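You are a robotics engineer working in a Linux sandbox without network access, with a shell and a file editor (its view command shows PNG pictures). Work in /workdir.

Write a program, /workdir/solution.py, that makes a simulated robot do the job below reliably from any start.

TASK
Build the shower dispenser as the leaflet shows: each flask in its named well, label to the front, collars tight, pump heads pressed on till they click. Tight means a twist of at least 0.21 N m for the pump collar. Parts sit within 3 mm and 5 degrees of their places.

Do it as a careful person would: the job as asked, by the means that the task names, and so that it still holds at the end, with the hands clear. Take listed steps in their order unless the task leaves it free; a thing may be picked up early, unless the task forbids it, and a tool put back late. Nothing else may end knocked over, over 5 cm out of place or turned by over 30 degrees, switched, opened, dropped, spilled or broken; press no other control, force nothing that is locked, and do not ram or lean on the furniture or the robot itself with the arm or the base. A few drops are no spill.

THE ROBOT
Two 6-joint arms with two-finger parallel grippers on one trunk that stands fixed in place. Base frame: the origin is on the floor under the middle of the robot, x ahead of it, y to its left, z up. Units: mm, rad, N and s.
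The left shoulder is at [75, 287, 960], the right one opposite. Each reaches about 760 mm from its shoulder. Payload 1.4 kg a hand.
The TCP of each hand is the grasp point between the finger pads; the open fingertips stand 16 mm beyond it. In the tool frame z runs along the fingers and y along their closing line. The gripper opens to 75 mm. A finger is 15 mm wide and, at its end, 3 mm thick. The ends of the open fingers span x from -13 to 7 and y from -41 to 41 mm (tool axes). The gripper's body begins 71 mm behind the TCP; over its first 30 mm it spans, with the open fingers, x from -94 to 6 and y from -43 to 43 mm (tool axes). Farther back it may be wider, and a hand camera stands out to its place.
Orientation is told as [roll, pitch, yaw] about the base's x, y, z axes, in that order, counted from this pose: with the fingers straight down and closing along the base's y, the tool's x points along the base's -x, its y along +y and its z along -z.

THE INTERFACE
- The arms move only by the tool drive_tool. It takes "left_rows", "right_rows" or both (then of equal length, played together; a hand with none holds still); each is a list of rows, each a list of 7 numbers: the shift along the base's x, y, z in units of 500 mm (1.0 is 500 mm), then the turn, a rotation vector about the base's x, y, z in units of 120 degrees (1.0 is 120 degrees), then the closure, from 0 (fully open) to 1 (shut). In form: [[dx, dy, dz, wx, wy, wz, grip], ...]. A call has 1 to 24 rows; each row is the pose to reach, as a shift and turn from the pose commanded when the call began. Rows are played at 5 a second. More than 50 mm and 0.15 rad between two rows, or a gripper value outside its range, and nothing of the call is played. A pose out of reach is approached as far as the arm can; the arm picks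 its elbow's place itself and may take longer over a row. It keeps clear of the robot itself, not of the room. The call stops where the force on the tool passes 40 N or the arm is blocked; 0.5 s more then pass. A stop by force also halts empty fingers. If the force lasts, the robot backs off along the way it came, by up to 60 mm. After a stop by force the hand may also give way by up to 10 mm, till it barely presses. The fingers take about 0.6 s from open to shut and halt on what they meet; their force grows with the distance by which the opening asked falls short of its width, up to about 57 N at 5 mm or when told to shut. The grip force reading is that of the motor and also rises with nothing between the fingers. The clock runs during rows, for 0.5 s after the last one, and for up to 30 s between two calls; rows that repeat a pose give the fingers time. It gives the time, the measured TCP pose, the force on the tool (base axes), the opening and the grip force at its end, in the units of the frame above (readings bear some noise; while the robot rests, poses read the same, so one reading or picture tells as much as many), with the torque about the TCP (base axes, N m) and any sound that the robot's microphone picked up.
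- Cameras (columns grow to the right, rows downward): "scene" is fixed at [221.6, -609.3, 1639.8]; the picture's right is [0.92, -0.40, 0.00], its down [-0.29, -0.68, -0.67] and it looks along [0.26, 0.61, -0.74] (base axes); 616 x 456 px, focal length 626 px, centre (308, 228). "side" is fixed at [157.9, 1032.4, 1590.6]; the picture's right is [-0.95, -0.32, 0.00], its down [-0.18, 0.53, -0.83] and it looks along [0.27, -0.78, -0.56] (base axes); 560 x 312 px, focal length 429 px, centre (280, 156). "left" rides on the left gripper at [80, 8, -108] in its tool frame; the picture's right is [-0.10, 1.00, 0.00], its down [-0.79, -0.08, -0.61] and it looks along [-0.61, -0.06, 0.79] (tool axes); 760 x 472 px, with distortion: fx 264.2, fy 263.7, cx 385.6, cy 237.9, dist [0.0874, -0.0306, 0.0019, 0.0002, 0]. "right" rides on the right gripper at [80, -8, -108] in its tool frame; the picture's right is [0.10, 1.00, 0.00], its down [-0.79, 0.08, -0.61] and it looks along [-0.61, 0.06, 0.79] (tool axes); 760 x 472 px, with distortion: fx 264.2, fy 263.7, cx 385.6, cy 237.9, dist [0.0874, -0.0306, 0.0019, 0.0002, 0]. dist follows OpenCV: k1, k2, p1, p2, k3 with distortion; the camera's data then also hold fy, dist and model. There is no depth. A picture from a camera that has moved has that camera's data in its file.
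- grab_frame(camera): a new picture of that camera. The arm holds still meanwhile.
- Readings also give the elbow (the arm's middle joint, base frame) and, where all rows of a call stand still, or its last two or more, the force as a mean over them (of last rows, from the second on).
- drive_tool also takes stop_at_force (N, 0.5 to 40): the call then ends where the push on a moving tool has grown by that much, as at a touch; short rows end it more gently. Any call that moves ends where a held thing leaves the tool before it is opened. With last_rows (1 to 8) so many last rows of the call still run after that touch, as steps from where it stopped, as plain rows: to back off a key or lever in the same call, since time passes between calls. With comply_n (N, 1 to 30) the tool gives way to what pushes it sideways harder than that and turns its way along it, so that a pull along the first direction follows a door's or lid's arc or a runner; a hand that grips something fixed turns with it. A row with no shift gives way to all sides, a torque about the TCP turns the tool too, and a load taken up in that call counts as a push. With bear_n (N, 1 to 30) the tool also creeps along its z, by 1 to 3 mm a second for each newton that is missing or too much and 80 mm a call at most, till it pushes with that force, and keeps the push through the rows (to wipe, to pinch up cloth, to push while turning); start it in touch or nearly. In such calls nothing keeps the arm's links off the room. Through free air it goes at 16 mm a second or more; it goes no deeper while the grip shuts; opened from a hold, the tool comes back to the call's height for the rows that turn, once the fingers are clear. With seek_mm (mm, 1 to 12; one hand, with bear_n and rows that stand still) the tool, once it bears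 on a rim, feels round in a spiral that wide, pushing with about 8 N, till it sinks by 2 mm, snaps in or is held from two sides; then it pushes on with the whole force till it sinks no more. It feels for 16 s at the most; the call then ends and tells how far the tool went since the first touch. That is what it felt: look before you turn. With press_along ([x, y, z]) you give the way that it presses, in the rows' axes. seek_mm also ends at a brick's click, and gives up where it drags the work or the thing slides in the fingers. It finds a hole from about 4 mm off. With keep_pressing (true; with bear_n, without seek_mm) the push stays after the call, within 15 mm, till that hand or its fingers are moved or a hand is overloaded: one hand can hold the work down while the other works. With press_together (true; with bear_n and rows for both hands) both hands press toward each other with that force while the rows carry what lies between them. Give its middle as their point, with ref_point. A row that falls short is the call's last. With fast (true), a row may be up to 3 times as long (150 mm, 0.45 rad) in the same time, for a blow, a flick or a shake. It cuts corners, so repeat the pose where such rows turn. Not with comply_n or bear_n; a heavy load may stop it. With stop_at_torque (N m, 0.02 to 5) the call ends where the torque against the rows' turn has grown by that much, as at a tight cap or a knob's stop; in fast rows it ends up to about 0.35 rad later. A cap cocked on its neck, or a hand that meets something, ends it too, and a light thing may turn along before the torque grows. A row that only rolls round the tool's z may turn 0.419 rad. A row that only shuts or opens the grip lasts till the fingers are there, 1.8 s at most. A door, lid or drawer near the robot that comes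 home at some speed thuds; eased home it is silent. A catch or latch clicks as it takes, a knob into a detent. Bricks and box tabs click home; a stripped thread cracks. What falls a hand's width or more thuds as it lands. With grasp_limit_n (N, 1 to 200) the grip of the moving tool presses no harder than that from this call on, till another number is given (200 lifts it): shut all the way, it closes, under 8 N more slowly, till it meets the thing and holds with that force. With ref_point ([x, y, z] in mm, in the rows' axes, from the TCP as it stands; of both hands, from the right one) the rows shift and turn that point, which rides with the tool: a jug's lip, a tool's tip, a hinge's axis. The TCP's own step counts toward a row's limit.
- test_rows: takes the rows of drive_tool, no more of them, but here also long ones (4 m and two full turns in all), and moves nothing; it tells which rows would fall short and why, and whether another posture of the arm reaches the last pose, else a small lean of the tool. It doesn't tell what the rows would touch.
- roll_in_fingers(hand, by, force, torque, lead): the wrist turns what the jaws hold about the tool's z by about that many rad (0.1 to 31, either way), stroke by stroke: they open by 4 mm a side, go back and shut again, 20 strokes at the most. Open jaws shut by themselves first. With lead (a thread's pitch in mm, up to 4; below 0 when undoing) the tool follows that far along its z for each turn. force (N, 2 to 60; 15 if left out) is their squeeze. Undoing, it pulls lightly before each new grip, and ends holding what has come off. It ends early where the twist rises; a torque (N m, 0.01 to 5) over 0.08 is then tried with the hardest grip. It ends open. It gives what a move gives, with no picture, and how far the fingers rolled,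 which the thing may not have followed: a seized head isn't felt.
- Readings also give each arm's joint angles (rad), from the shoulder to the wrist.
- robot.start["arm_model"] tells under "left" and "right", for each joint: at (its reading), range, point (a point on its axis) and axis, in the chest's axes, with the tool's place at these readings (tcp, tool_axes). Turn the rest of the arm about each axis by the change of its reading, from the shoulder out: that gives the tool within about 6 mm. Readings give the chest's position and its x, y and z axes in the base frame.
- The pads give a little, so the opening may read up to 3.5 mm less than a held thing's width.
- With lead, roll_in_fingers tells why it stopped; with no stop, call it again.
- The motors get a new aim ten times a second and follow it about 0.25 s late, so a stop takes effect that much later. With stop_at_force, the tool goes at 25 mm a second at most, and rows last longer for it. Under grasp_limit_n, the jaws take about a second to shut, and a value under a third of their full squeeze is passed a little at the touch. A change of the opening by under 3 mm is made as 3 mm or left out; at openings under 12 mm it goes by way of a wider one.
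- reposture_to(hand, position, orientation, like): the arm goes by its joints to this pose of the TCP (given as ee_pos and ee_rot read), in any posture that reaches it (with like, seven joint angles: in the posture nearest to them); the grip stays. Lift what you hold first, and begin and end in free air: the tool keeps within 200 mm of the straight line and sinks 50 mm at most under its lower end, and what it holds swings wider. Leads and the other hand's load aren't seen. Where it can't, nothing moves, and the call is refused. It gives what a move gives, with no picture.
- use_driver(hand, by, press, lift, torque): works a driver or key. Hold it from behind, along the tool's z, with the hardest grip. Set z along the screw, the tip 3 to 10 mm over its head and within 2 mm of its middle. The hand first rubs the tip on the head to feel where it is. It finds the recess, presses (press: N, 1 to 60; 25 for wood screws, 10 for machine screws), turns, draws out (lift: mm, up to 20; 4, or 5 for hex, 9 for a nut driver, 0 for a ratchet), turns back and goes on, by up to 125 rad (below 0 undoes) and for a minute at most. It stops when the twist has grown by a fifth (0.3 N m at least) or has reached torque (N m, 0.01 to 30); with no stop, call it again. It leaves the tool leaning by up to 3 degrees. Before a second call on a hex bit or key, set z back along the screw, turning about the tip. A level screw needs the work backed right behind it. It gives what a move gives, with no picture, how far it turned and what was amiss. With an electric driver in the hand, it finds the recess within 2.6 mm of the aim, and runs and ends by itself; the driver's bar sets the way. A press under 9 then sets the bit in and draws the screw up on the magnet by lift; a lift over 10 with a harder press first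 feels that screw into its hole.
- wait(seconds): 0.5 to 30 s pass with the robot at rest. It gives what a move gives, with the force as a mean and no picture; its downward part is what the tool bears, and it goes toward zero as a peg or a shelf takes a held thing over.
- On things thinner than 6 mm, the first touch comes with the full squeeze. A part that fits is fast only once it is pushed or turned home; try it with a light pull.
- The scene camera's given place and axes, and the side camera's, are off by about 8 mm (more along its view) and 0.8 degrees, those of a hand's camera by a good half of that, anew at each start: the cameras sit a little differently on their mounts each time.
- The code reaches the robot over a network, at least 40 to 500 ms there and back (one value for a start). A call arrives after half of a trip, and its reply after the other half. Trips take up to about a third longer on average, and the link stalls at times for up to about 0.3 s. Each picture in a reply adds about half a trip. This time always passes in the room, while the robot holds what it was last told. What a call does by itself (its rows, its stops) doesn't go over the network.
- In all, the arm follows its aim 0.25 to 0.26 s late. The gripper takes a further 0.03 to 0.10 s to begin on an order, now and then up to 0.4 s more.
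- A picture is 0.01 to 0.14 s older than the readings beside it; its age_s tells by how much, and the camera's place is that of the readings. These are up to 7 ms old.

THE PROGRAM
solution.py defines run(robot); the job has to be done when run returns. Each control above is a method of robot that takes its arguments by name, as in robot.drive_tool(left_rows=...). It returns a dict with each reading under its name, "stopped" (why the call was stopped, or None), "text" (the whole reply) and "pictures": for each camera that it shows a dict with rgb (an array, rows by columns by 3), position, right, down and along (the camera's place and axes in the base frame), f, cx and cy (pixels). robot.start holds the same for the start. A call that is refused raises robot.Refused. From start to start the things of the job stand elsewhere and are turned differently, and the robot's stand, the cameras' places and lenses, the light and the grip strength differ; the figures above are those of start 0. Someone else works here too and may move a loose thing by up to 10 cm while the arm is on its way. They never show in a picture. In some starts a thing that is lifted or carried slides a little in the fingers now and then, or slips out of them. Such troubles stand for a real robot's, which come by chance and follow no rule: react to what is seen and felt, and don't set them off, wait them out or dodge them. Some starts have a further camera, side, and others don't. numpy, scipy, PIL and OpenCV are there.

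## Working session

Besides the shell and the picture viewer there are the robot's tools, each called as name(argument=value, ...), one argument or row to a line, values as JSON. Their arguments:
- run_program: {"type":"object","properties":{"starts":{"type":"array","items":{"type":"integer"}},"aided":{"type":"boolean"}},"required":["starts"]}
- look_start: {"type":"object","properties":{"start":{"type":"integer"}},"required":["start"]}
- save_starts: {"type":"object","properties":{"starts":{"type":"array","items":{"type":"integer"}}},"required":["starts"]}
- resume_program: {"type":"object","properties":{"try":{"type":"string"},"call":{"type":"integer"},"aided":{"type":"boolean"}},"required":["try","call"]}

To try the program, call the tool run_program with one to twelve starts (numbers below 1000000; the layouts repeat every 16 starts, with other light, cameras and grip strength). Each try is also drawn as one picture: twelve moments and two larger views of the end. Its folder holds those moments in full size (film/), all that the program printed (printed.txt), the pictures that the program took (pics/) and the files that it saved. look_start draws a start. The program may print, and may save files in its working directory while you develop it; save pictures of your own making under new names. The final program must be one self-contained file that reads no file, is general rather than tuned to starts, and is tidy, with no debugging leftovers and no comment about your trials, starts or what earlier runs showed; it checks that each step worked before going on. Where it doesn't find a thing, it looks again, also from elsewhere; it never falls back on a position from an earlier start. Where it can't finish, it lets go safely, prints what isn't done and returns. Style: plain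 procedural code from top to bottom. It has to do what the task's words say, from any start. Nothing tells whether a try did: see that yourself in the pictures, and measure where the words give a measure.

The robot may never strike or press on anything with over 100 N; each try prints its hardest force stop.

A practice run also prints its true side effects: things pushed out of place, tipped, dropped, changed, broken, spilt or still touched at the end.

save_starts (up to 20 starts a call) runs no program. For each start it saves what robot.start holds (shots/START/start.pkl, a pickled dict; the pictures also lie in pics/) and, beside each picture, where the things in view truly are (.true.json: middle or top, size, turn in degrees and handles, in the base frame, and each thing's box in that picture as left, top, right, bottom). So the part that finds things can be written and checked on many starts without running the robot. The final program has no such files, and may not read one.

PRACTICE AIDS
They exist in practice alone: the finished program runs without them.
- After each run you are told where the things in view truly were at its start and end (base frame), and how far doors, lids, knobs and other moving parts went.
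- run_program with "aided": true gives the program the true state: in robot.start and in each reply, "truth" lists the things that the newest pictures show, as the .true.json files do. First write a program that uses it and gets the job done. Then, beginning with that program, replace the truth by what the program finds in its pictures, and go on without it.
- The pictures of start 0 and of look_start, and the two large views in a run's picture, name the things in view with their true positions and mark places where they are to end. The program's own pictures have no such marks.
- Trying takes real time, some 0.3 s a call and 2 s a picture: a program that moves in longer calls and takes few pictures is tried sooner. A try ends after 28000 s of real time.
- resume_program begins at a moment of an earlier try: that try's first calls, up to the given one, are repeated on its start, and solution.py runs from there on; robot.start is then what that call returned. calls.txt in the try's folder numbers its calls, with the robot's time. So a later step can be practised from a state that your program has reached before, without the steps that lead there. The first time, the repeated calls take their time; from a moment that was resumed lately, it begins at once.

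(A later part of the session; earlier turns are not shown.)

```bash
cd /workdir; mkdir -p v; python3 -c "
import pickle,cv2,numpy as np
for g in range(4):
    ims=[]
    for s in range(g*4,g*4+4):
        d=pickle.load(open(f'shots/{s}/start.pkl','rb'))
        im=d['pictures']['scene']['rgb'][:,:,::-1]
        c=np.zeros((520,760,3),np.uint8); h,w=im.shape[:2]; c[:min(h,520),:min(w,760)]=im[:520,:760]; ims.append(c)
    cv2.imwrite(f'v/m{g}.png',np.vstack([np.hstack(ims[:2]),np.hstack(ims[2:])]))
"
```

```text
(no output)
```

View /workdir/v/m0.png

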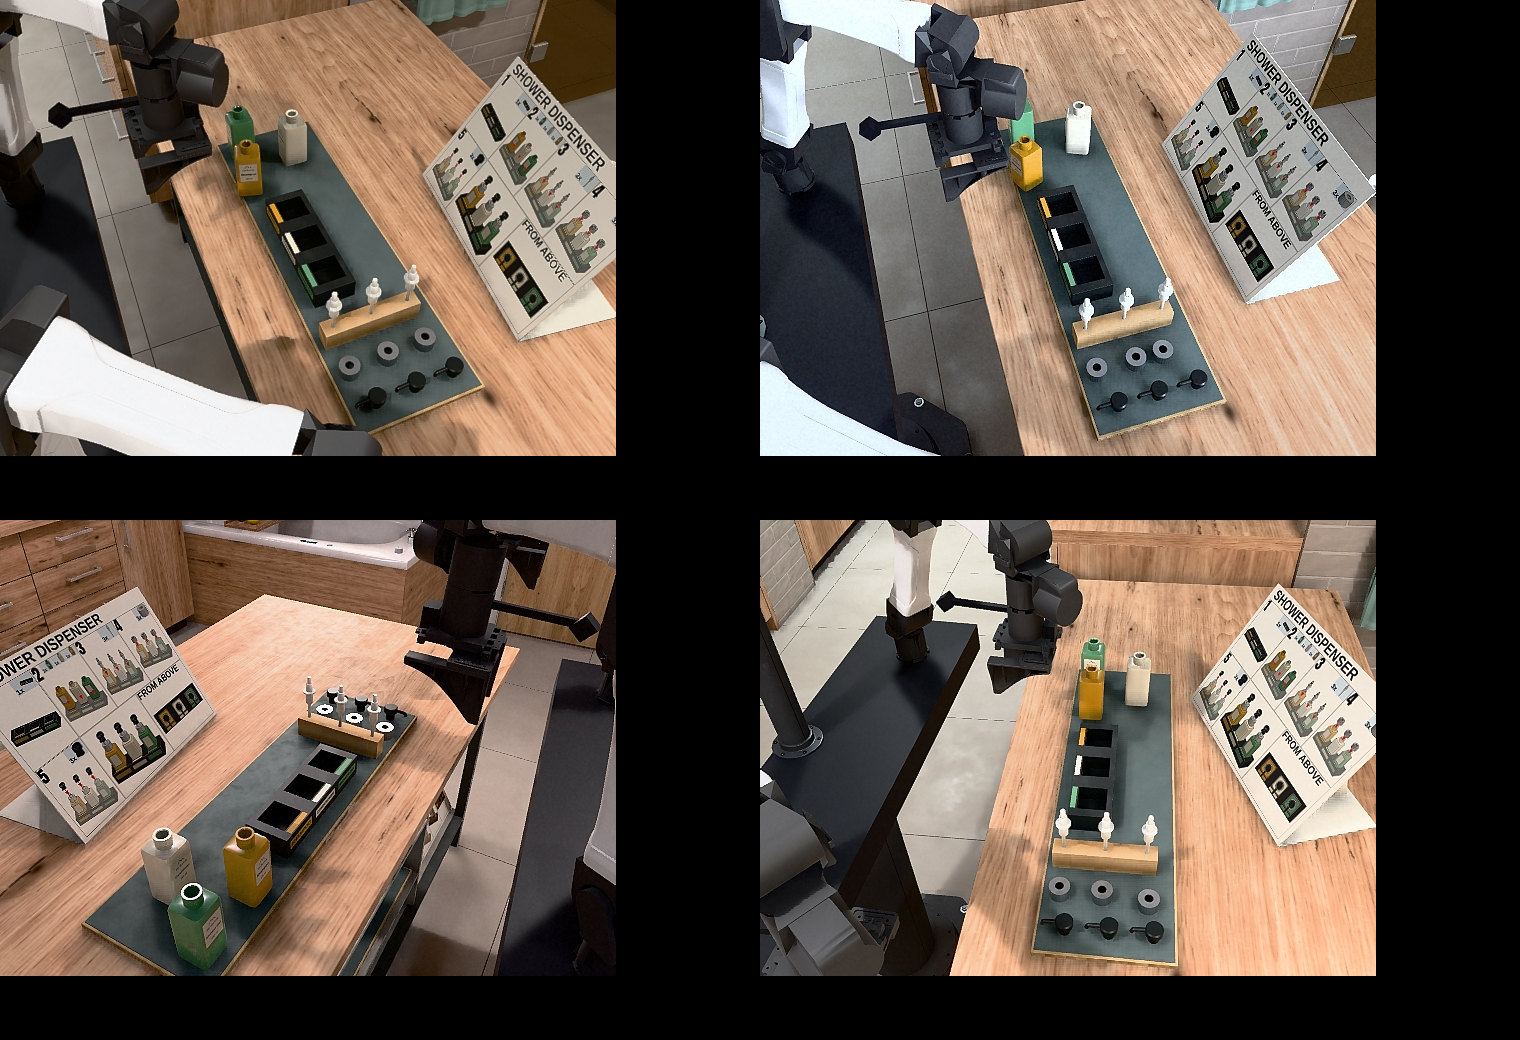

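View /workdir/v/m1.png

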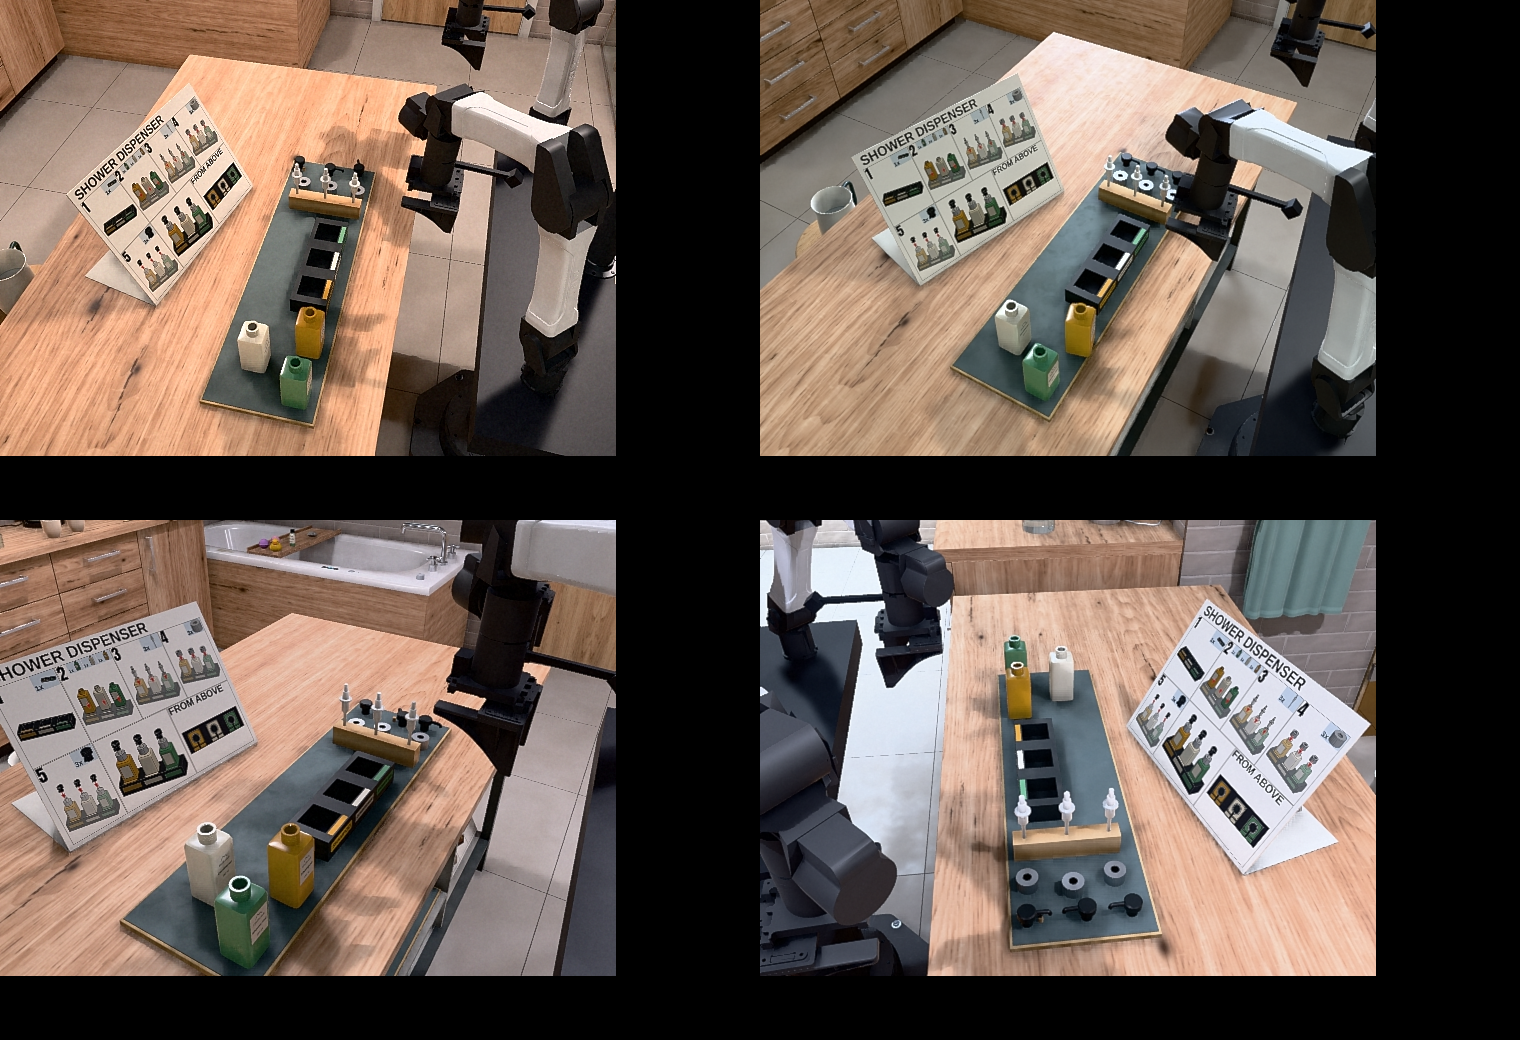

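View /workdir/v/m2.png

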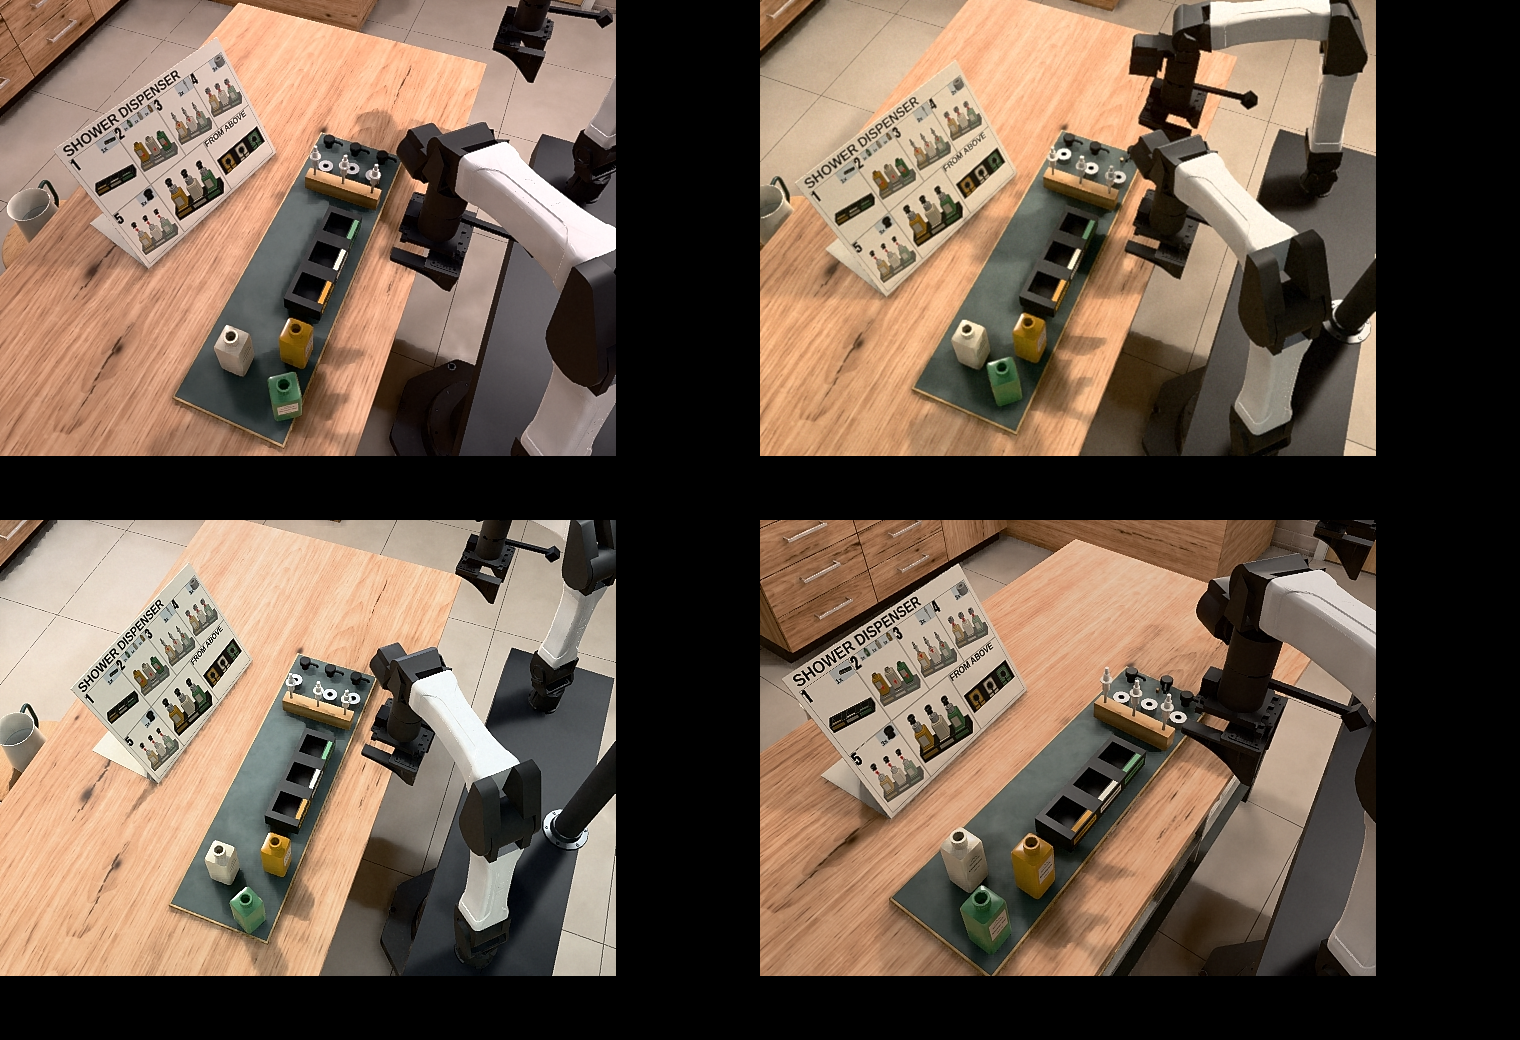

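View /workdir/v/m3.png

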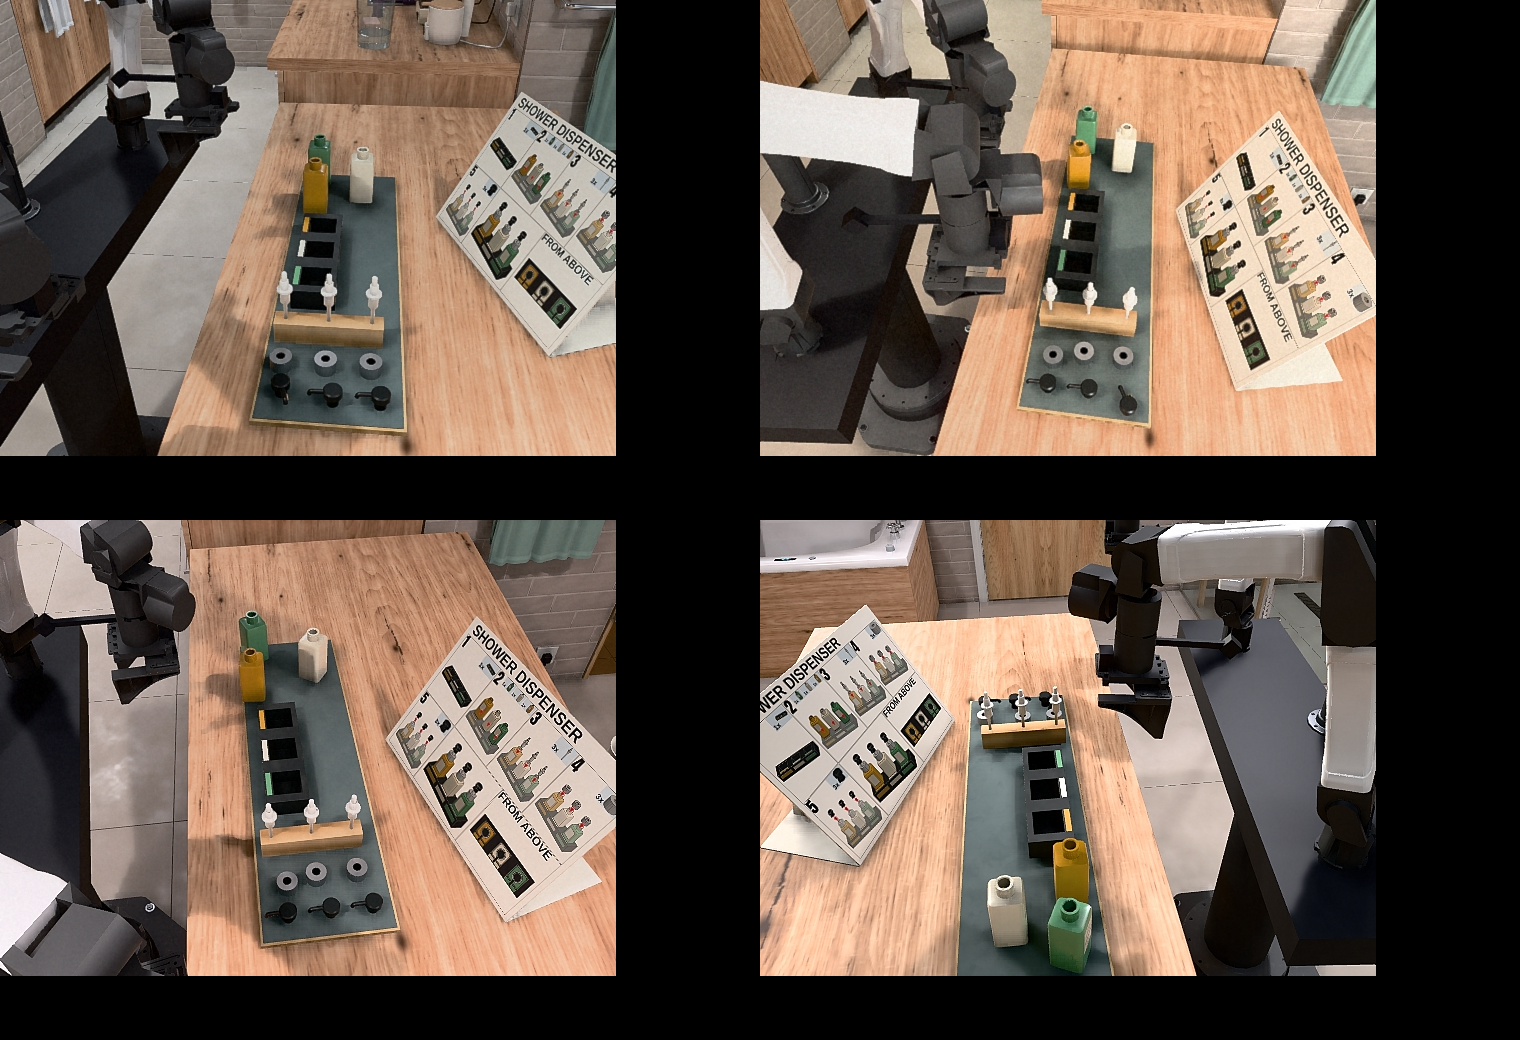

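look_start(
  start=2,
)

```text
clock: 0.0
left_ee_pos: [258.1, 88.9, 1027.9]
left_ee_rot: [-0.005, 0.001, -0.003]
left_wrist_force: [-0.6, -0.5, 0.4]
left_ft_torque: [0.01, -0.01, 0.01]
left_width: 74.9
left_grasp_force: 0.1
left_joint angles: [0.716, 0.202, 0.0, 1.41, 1.527, 1.566, 0.712]
left_elbow: [115.1, 252.0, 1219.0]
right_ee_pos: [253.0, -471.5, 1007.8]
right_ee_rot: [-0.011, 0.002, -0.003]
right_wrist_force: [-0.4, -0.3, 0.1]
right_ft_torque: [0.02, -0.05, -0.02]
right_width: 74.9
right_grasp_force: 0.0
right_joint angles: [-0.621, 0.079, 0.0, 1.634, 1.424, 1.58, -0.618]
right_elbow: [92.9, -324.0, 1223.2]
chest position: [-0.1, 0.0, 960.2]
chest axes: [[1.0, -0.0004, 0.0], [0.0004, 1.0, 0.0], [0.0, 0.0, 1.0]]
pictures: runs/002_start2/pics/000_scene.png, runs/002_start2/pics/000_right.png, runs/002_start2/pics/000_left.png, runs/002_start2/pics/000_side.png
```

```bash
cd /workdir; python3 -c "
import pickle,cv2,numpy as np
d=pickle.load(open('shots/6/start.pkl','rb'))
im=d['pictures']['scene']['rgb'][:,:,::-1]
cv2.imwrite('v/a.png',cv2.resize(im[70:350,0:280],None,fx=4,fy=4,interpolation=cv2.INTER_CUBIC))
cv2.imwrite('v/b.png',cv2.resize(im[150:456,150:470],None,fx=4,fy=4,interpolation=cv2.INTER_CUBIC))
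"; ls -R pics | head
```

```text
pics:
```

View /workdir/v/a.png

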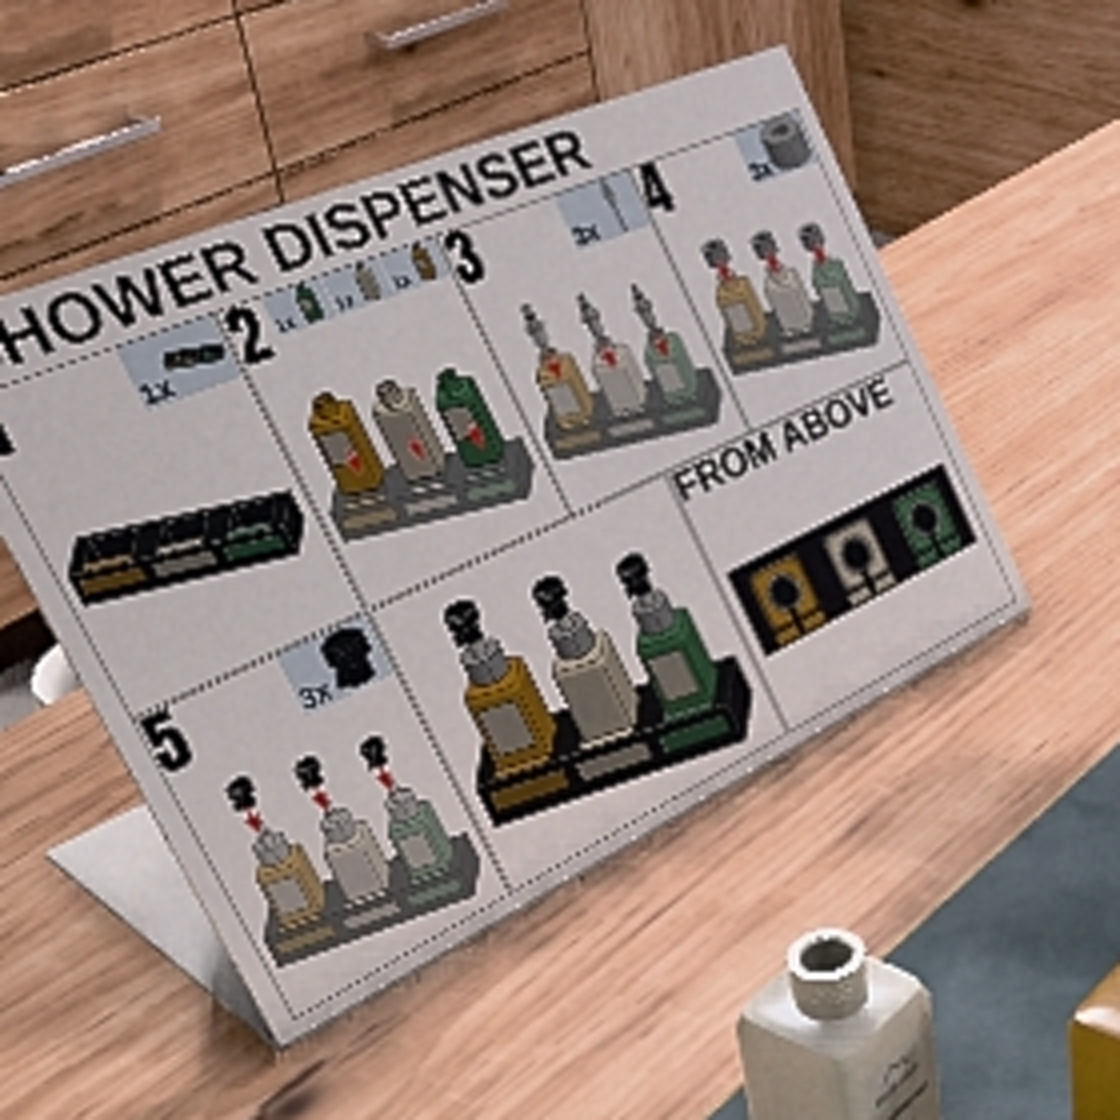

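View /workdir/v/b.png

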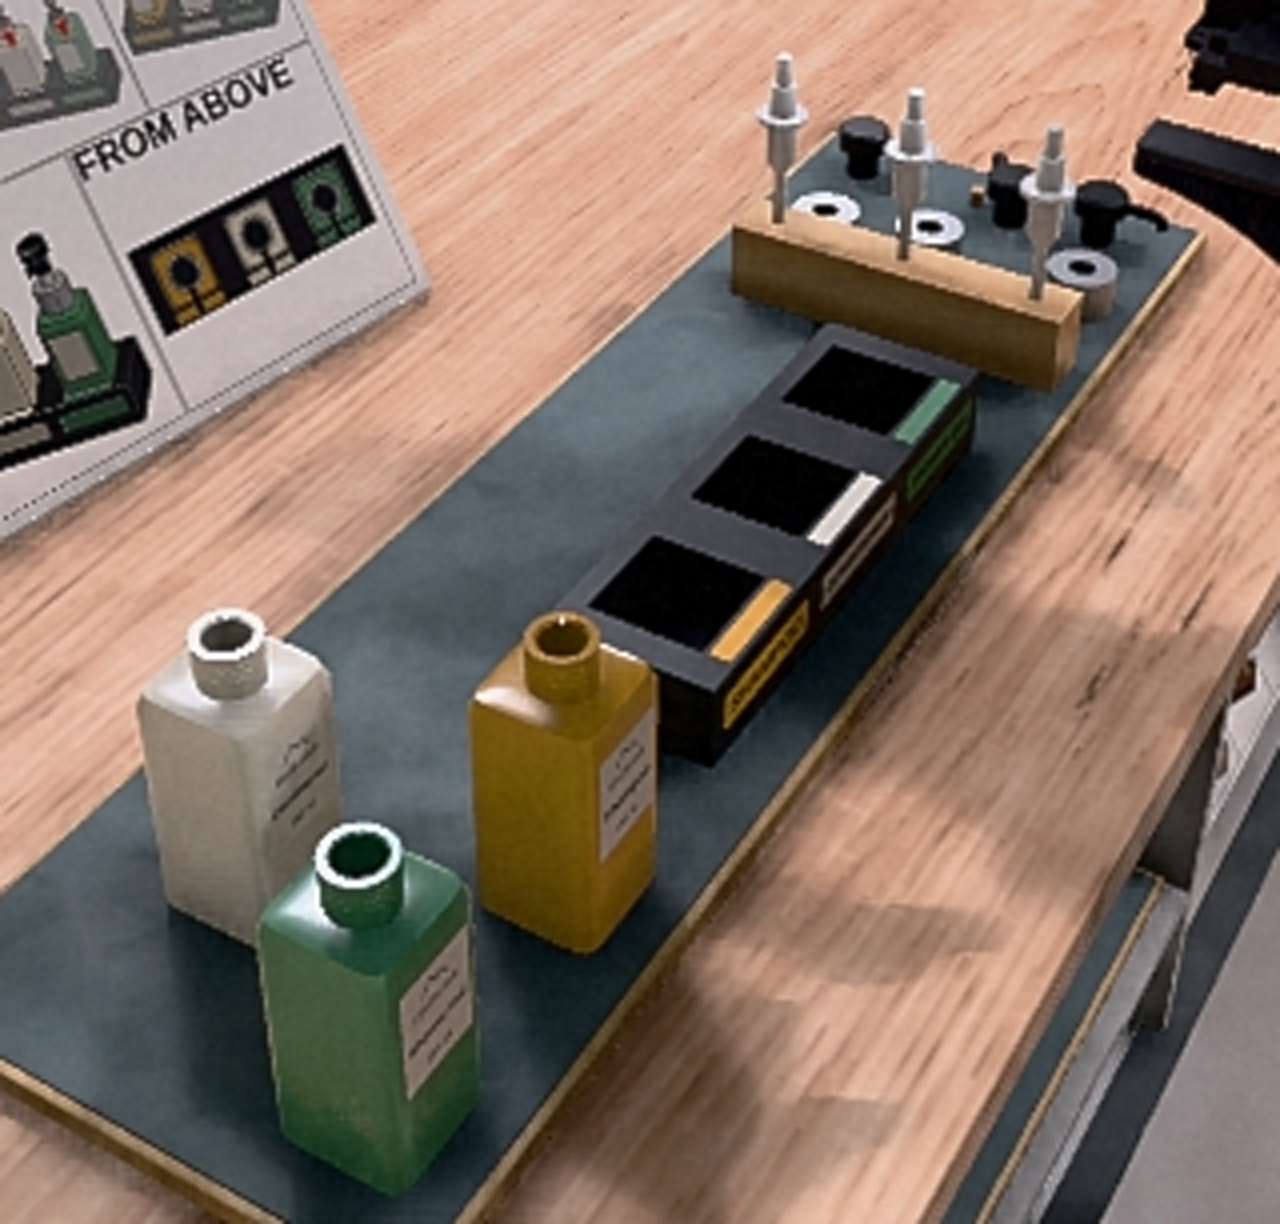

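View /workdir/runs/002_start2/pics/000_scene.png

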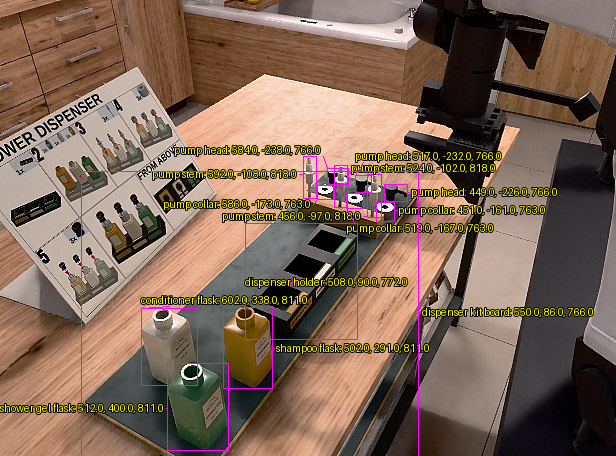

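```bash
cd /workdir; ls -R runs | head -30; python3 -c "
import pickle,cv2,numpy as np
d=pickle.load(open('shots/7/start.pkl','rb'))
im=d['pictures']['scene']['rgb'][:,:,::-1]
cv2.imwrite('v/a.png',cv2.resize(im[240:440,230:430],None,fx=5,fy=5,interpolation=cv2.INTER_CUBIC))
d=pickle.load(open('shots/13/start.pkl','rb'))
cv2.imwrite('v/b.png',np.vstack([d['pictures'][c]['rgb'][:,:,::-1] for c in ('left','right')]))
"
```

```text
runs:
002_start2

runs/002_start2:
pics

runs/002_start2/pics:
000_left.json
000_left.png
000_right.json
000_right.png
000_scene.json
000_scene.png
000_side.json
000_side.png
```

View /workdir/v/a.png

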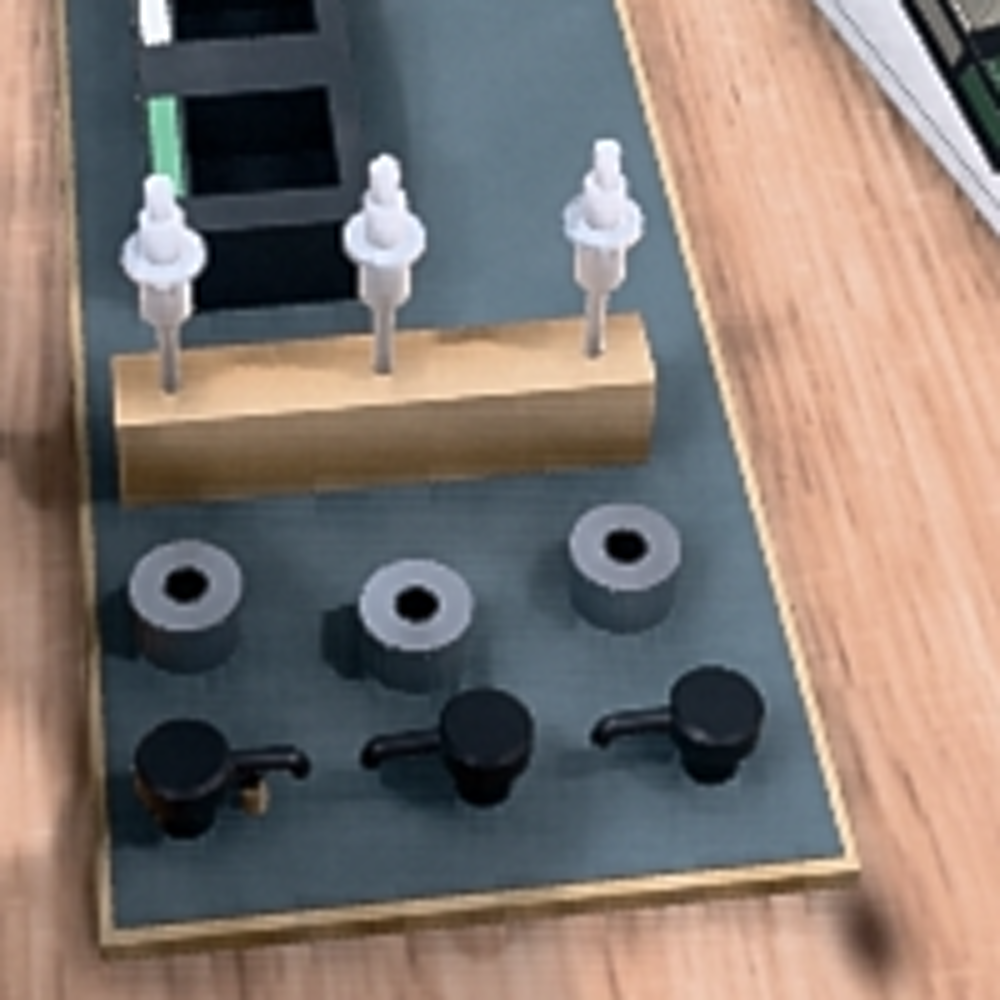

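View /workdir/v/b.png

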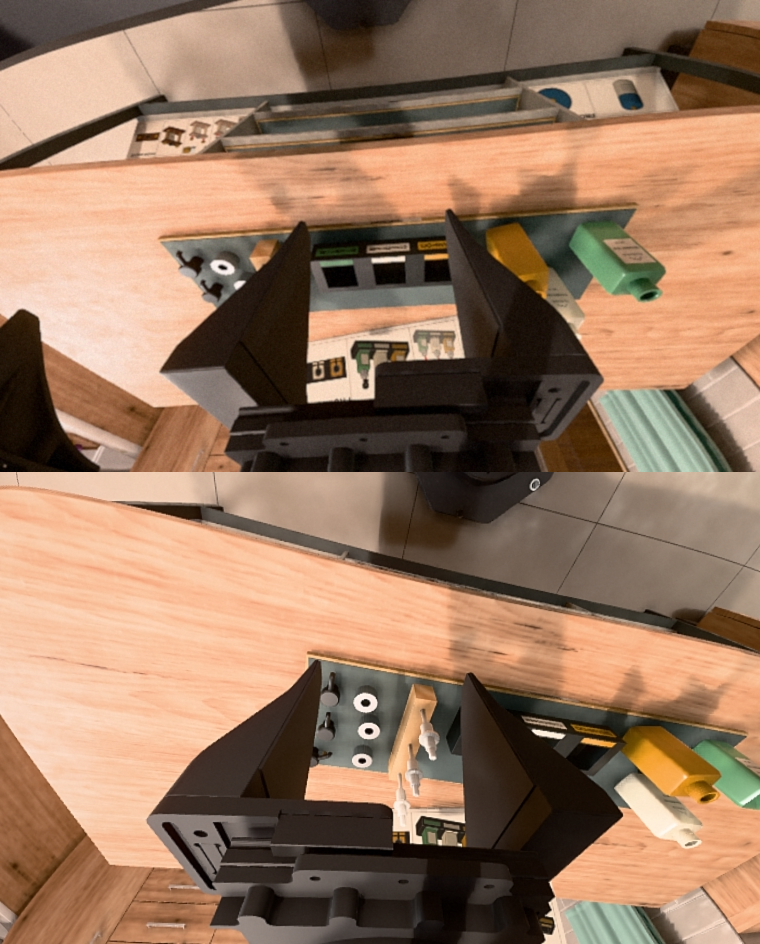

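```bash
mkdir -p /workdir/dev; cd /workdir/dev; cat > kin0.py <<'EOF'
import numpy as np, pickle
from scipy.spatial.transform import Rotation as Rot
d=pickle.load(open('/workdir/shots/0/start.pkl','rb'))
def rv(v): return Rot.from_rotvec(v).as_matrix()
def fk(m,q):
    R=np.eye(3); t=np.zeros(3); pts=[];axs=[]
    for i in range(7):
        a=np.array(m['axis'][i]); p=np.array(m['point'][i])
        pts.append(R@p+t); axs.append(R@a)
        if i==2: continue
        Ri=rv(a/np.linalg.norm(a)*(q[i]-m['at'][i]))
        t=R@(p-Ri@p)+t; R=R@Ri
    return R@np.array(m['tcp'])+t+[0,0,960], R@np.array(m['tool_axes']).T, np.array(pts)+[0,0,960], np.array(axs)
if __name__=='__main__':
    np.set_printoptions(precision=3,suppress=True)
    for s in (0,5,13):
      d=pickle.load(open(f'/workdir/shots/{s}/start.pkl','rb'))
      for h in ('left','right'):
        m=d['arm_model'][h]
        for q in ([0,0,0,np.pi/2,np.pi/2,np.pi/2,0],):
            p,R,pts,axs=fk(m,q); print(h,p,R.round(3).tolist(),pts.round(1).tolist(),axs.round(2).tolist())
EOF
python3 kin0.py
```

```text
left [ 281.031  300.05  1043.718] [[-1.0, -0.0, -0.0], [-0.0, 1.0, 0.0], [-0.0, 0.0, -1.0]] [[60.0, 300.0, 919.1], [80.0, 300.0, 960.0], [80.0, 300.0, 960.0], [80.0, 300.0, 1224.0], [324.9, 300.0, 1284.0], [364.5, 300.0, 1210.0], [325.1, 300.0, 1174.7]] [[0.0, 0.0, -1.0], [0.0, 1.0, 0.0], [0.0, 0.0, 0.0], [0.0, 1.0, -0.0], [0.0, 1.0, -0.0], [1.0, -0.0, -0.0], [0.0, -0.0, 1.0]]
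right [ 280.908 -299.982 1043.661] [[-1.0, -0.0, -0.0], [-0.0, 1.0, 0.0], [0.0, 0.0, -1.0]] [[60.0, -300.0, 919.1], [80.0, -299.9, 960.0], [80.0, -299.9, 960.0], [80.0, -299.9, 1224.0], [325.0, -300.0, 1284.0], [364.5, -300.0, 1210.0], [325.0, -299.9, 1174.7]] [[0.0, 0.0, 1.0], [-0.0, 1.0, 0.0], [0.0, 0.0, 0.0], [-0.0, 1.0, 0.0], [-0.0, 1.0, 0.0], [-1.0, -0.0, 0.0], [-0.0, 0.0, -1.0]]
left [ 280.982  299.979 1043.675] [[-1.0, -0.0, -0.0], [-0.0, 1.0, 0.0], [0.0, -0.0, -1.0]] [[60.0, 300.0, 919.1], [80.0, 300.0, 960.0], [80.0, 300.0, 960.0], [80.0, 300.0, 1224.0], [325.0, 300.0, 1284.0], [364.5, 300.0, 1210.0], [325.0, 300.0, 1174.7]] [[0.0, 0.0, -1.0], [0.0, 1.0, 0.0], [0.0, 0.0, 0.0], [0.0, 1.0, 0.0], [0.0, 1.0, -0.0], [1.0, -0.0, -0.0], [0.0, -0.0, 1.0]]
right [ 281.013 -300.04  1043.726] [[-1.0, -0.0, -0.0], [-0.0, 1.0, -0.0], [0.0, -0.0, -1.0]] [[60.0, -300.0, 919.1], [80.0, -300.0, 960.0], [80.0, -300.0, 960.0], [80.0, -300.0, 1224.0], [325.1, -299.9, 1284.0], [364.6, -300.0, 1210.0], [325.0, -300.0, 1174.7]] [[0.0, 0.0, 1.0], [-0.0, 1.0, 0.0], [0.0, 0.0, 0.0], [-0.0, 1.0, -0.0], [-0.0, 1.0, 0.0], [-1.0, -0.0, 0.0], [-0.0, -0.0, -1.0]]
left [ 281.023  299.986 1043.759] [[-1.0, -0.0, 0.0], [-0.0, 1.0, 0.0], [-0.0, -0.0, -1.0]] [[60.0, 300.0, 919.1], [79.9, 300.0, 960.0], [79.9, 300.0, 960.0], [79.9, 300.0, 1224.0], [325.0, 300.0, 1284.0], [364.5, 300.0, 1210.0], [325.0, 300.0, 1174.7]] [[0.0, 0.0, -1.0], [-0.0, 1.0, 0.0], [0.0, 0.0, 0.0], [-0.0, 1.0, 0.0], [-0.0, 1.0, 0.0], [1.0, 0.0, 0.0], [-0.0, -0.0, 1.0]]
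right [ 281.027 -300.017 1043.741] [[-1.0, 0.0, 0.0], [0.0, 1.0, 0.0], [-0.0, 0.0, -1.0]] [[60.0, -300.0, 919.1], [80.0, -300.0, 960.0], [80.0, -300.0, 960.0], [79.9, -300.0, 1224.0], [325.0, -300.0, 1284.0], [364.5, -300.0, 1210.0], [325.0, -300.0, 1174.7]] [[0.0, 0.0, 1.0], [0.0, 1.0, 0.0], [0.0, 0.0, 0.0], [0.0, 1.0, -0.0], [0.0, 1.0, 0.0], [-1.0, 0.0, -0.0], [0.0, 0.0, -1.0]]
```

```bash
cd /workdir/dev
cat > kin.py <<'EOF'
import numpy as np
from scipy.spatial.transform import Rotation as Rot
def rv(v): return Rot.from_rotvec(v).as_matrix()
def hand_rot(az,tilt):
    az,tilt=np.radians([az,tilt])
    return rv([0,0,az])@rv([0,-tilt,0])@np.diag([-1.,1,-1])
def ik(hand,p,R):
    s=1 if hand=='left' else -1
    W=p-166.3*R[:,2]-44*R[:,0]-np.array([60,300*s,960])
    phi=np.arctan2(W[1],W[0]); e=np.array([np.cos(phi),np.sin(phi),0]); n=np.array([-e[1],e[0],0])
    z=R[:,2]; pitch=np.arctan2(z@e,-z[2]); side=np.arcsin(z@n)
    r=W@e-20-74*np.sin(pitch); h=W[2]+74*np.cos(pitch)
    D=np.hypot(r,h)
    c=np.clip((D*D-264**2-252.2**2)/(2*264*252.2),-1,1); b=np.arccos(c)
    j1=np.arctan2(r,h)-np.arctan2(252.2*np.sin(b),264+252.2*np.cos(b)); j3=b+0.2402
    j4=np.pi-pitch-j1-j3
    a5=e*np.cos(pitch)+np.array([0,0,np.sin(pitch)])
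    roll=np.arctan2(np.cross(a5,-R[:,0])@-z,a5@-R[:,0])
    return np.array([-s*phi,j1,0,j3,j4,np.pi/2+s*side,roll]),D
if __name__=='__main__':
    import kin0,pickle
    np.set_printoptions(precision=2,suppress=True,linewidth=150)
    for h in('left','right'):
        m=kin0.d['arm_model'][h]
        for p,az,t in (([500,100,900],20,40),([450,-100,950],-50,30)):
            R=hand_rot(az,t); q,D=ik(h,np.array(p,float),R); pp,RR,_,_=kin0.fk(m,q); print(h,q,D,pp,abs(RR-R).max())
    for name,h,p in (('shampoo by R stem','right',[521,150,1010]),('shampoo R collar','right',[521,150,900]),('shampoo R collar','right',[505,157,900]),('cond by R','right',[521,69,880]),('cond by L','left',[517,-51,880]),('mid','right',[510,0,880]),('gel L','left',[517,-131,885]),('gel R','right',[508,10,880]),('far head','right',[646,-238,770]),('far collar','right',[629,-199,765]),('far collar','right',[622,-168,765]),('near collar','right',[463,-165,765]),('far stem','right',[615,-124,960]),('far flask','left',[633,263,840])):
        s=1 if h=='left' else -1
        az0=np.degrees(np.arctan2(p[1]-300*s,p[0]-60))
        print(name,h,p,round(az0))
        for t in (0,10,20,30,40,50,60):
            ok=[a for a in range(-130,131,5) if (lambda q,D:D<505 and abs(q[4])<1.5 and abs(q[6])<2.0)(*ik(h,np.array(p,float),hand_rot(az0+a,t)))]
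            print('   ',t,round(ik(h,np.array(p,float),hand_rot(az0,t))[1]),(min(ok),max(ok),len(ok)) if ok else None,end=';')
        print()
EOF
python3 kin.py
```

```text
left [0.54 0.54 0.   1.53 0.59 2.1  0.76] 412.4767055059953 [500.01  99.99 900.05] 8.727947816855597e-05
left [ 0.79  0.94  0.    0.62  1.07  1.53 -0.07] 507.12361504033623 [ 450.05 -100.    950.09] 6.193874777232766e-05
right [ 0.79  0.92  0.    0.9   0.66  1.85 -0.35] 488.0593657257641 [517.    76.23 906.49] 0.5407864324919609
right [ 0.58  0.62  0.    1.13  1.32  2.09 -1.43] 465.95829410952246 [ 488.73 -165.07  993.13] 1.656528821508513
shampoo by R stem right [521, 150, 1010] 44
    0 729 None;    10 692 None;    20 652 None;    30 610 None;    40 568 None;    50 525 None;    60 485 (-25, 25, 11);
shampoo R collar right [521, 150, 900] 44
    0 692 None;    10 652 None;    20 611 None;    30 568 None;    40 526 None;    50 486 (-25, 25, 11);    60 449 (-45, 45, 19);
shampoo R collar right [505, 157, 900] 46
    0 686 None;    10 646 None;    20 605 None;    30 562 None;    40 520 None;    50 480 (-30, 30, 13);    60 443 (-45, 45, 19);
cond by R right [521, 69, 880] 39
    0 635 None;    10 595 None;    20 554 None;    30 511 None;    40 469 (-40, 40, 17);    50 429 (-55, 55, 23);    60 392 (-60, 60, 25);
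cond by L left [517, -51, 880] -38
    0 621 None;    10 582 None;    20 540 None;    30 497 (-20, 20, 9);    40 455 (-50, 50, 21);    50 415 (-60, 60, 25);    60 378 (-65, 65, 27);
mid right [510, 0, 880] 34
    0 587 None;    10 548 None;    20 506 None;    30 464 (-55, 55, 23);    40 421 (-65, 65, 27);    50 381 (-70, 70, 29);    60 344 (-70, 70, 29);
gel L left [517, -131, 885] -43
    0 673 None;    10 633 None;    20 591 None;    30 549 None;    40 506 None;    50 466 (-40, 40, 17);    60 430 (-50, 50, 21);
gel R right [508, 10, 880] 35
    0 591 None;    10 551 None;    20 510 None;    30 468 (-55, 55, 23);    40 425 (-65, 65, 27);    50 385 (-70, 70, 29);    60 348 (-70, 70, 29);
far head right [646, -238, 770] 6
    0 615 None;    10 573 None;    20 531 None;    30 489 (-35, 35, 15);    40 449 (-55, 55, 23);    50 413 (-60, 60, 25);    60 384 (-65, 65, 27);
far collar right [629, -199, 765] 10
    0 604 None;    10 562 None;    20 519 None;    30 477 (-45, 45, 19);    40 437 (-60, 60, 25);    50 402 (-65, 65, 27);    60 374 (-65, 65, 27);
far collar right [622, -168, 765] 13
    0 603 None;    10 561 None;    20 518 None;    30 477 (-45, 45, 19);    40 437 (-60, 60, 25);    50 402 (-65, 65, 27);    60 373 (-65, 65, 27);
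near collar right [463, -165, 765] 19
    0 451 (-115, 115, 47);    10 410 (-115, 115, 47);    20 367 (-110, 110, 45);    30 325 (-105, 105, 43);    40 285 (-95, 95, 39);    50 249 (-90, 90, 37);    60 222 (-85, 85, 35);
far stem right [615, -124, 960] 18
    0 652 None;    10 614 None;    20 574 None;    30 532 None;    40 490 (-25, 25, 11);    50 448 (-45, 45, 19);    60 408 (-55, 55, 23);
far flask left [633, 263, 840] -4
    0 610 None;    10 570 None;    20 527 None;    30 485 (-40, 40, 17);    40 443 (-55, 55, 23);    50 404 (-60, 60, 25);    60 370 (-65, 65, 27);
```

```bash
cd /workdir/dev; sed -i 's/np.pi\/2+s\*side,roll\]/np.pi\/2+s*side,s*roll]/' kin.py; cat > base0.py <<'EOF'
import numpy as np, pickle, time, os
from scipy.spatial.transform import Rotation as Rot
np.set_printoptions(precision=2,suppress=True,linewidth=170)
DOWN=np.diag([-1.,1,-1])
def rv(v): return Rot.from_rotvec(v).as_matrix()
def vr(R): return Rot.from_matrix(R).as_rotvec()
def hand_rot(az,tilt):
    az,tilt=np.radians([az,tilt])
    return rv([0,0,az])@rv([0,-tilt,0])@DOWN
S={'last':None,'grip':{'left':0.,'right':0.},'log':[]}
def pose(h,r=None):
    r=r or S['last']
    return np.array(r[h+'_ee_pos']),Rot.from_euler('xyz',r[h+'_ee_rot']).as_matrix()@DOWN
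def rec(tag,r):
    S['last']={**(S['last'] or {}),**r}
    S['log'].append((tag,r))
    return r
def save(): pickle.dump(S['log'],open('log.pkl','wb'))
def go(robot,h,p,R,step=40,astep=0.12,hold=0,tag='go',**kw):
    p0,R0=pose(h); d=np.array(p)-p0; w=vr(R@R0.T)
    n=int(max(1,np.ceil(np.linalg.norm(d)/step),np.ceil(np.linalg.norm(w)/astep)))
    n=min(n,24-hold)
    rows=[[*(d*k/n/500),*(w*k/n/np.radians(120)),S['grip'][h]] for k in list(range(1,n+1))+[n]*hold]
    r=rec(tag,robot.drive_tool(**{h+'_rows':[[float(x) for x in row] for row in rows]},**kw))
    p1,R1=pose(h)
    print(tag,h,'t',r['clock'],'err',p1-p,np.degrees(vr(R1@R.T)),'F',r[h+'_wrist_force'],'T',r[h+'_ft_torque'],'w',r[h+'_width'],r['stopped'],list(r.get('pictures',{})))
    return r
def grip(robot,h,g,n=3,**kw):
    S['grip'][h]=g
    r=rec('grip',robot.drive_tool(**{h+'_rows':[[0,0,0,0,0,0,g]]*n},**kw))
    print('grip',h,g,r[h+'_width'],r[h+'_grasp_force'],r['stopped'])
    return r
def snap(robot,cam,tag='snap'):
    return rec(tag,robot.grab_frame(camera=cam))
def truth(name):
    return sorted([t for t in S['last']['truth'] if t['name']==name],key=lambda t:t['centre'][0])
EOF
cat > e1.py <<'EOF'
def run(robot):
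    rec('start',robot.start)
    print(os.getcwd(), os.listdir('.'), [a for a in dir(robot) if a[0]!='_'])
    print(robot.start['truth'])
    t=time.time()
    r=go(robot,'right',[380,-280,950],hand_rot(10,20))
    print(r['text']); print(r.keys(), time.time()-t)
    t=time.time(); r=snap(robot,'right'); print(r['text'],r.keys(),time.time()-t)
    for p,az,ti in (([480,-220,900],10,30),([450,-230,830],10,40),([440,-126,880],20,55),([440,-100,960],30,40),([480,-20,900],30,35),([490,60,900],40,45),([490,130,920],45,55),([490,-20,900],-10,35),([490,-20,900],70,35),([300,-300,1000],0,10)):
        go(robot,'right',p,hand_rot(az,ti),hold=1)
        go(robot,'right',p,hand_rot(az,ti),hold=1)
        snap(robot,'right')
    for g in (0.25,0.5,0.75,1.0,0):
        grip(robot,'right',g); snap(robot,'right')
    for p,az,ti in (([400,280,1000],0,20),([420,266,920],0,40),([450,330,950],30,30),([480,145,900],0,30),([480,64,900],0,40),([480,-16,900],0,55),([480,64,900],-60,35),([300,300,1000],0,10)):
        go(robot,'left',p,hand_rot(az,ti),hold=1)
        go(robot,'left',p,hand_rot(az,ti),hold=1)
        snap(robot,'left')
    for g in (0.25,0.5,0.75,1.0,0):
        grip(robot,'left',g); snap(robot,'left')
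    save()
EOF
cat base0.py e1.py > ../solution.py
```

```text
(no output)
```

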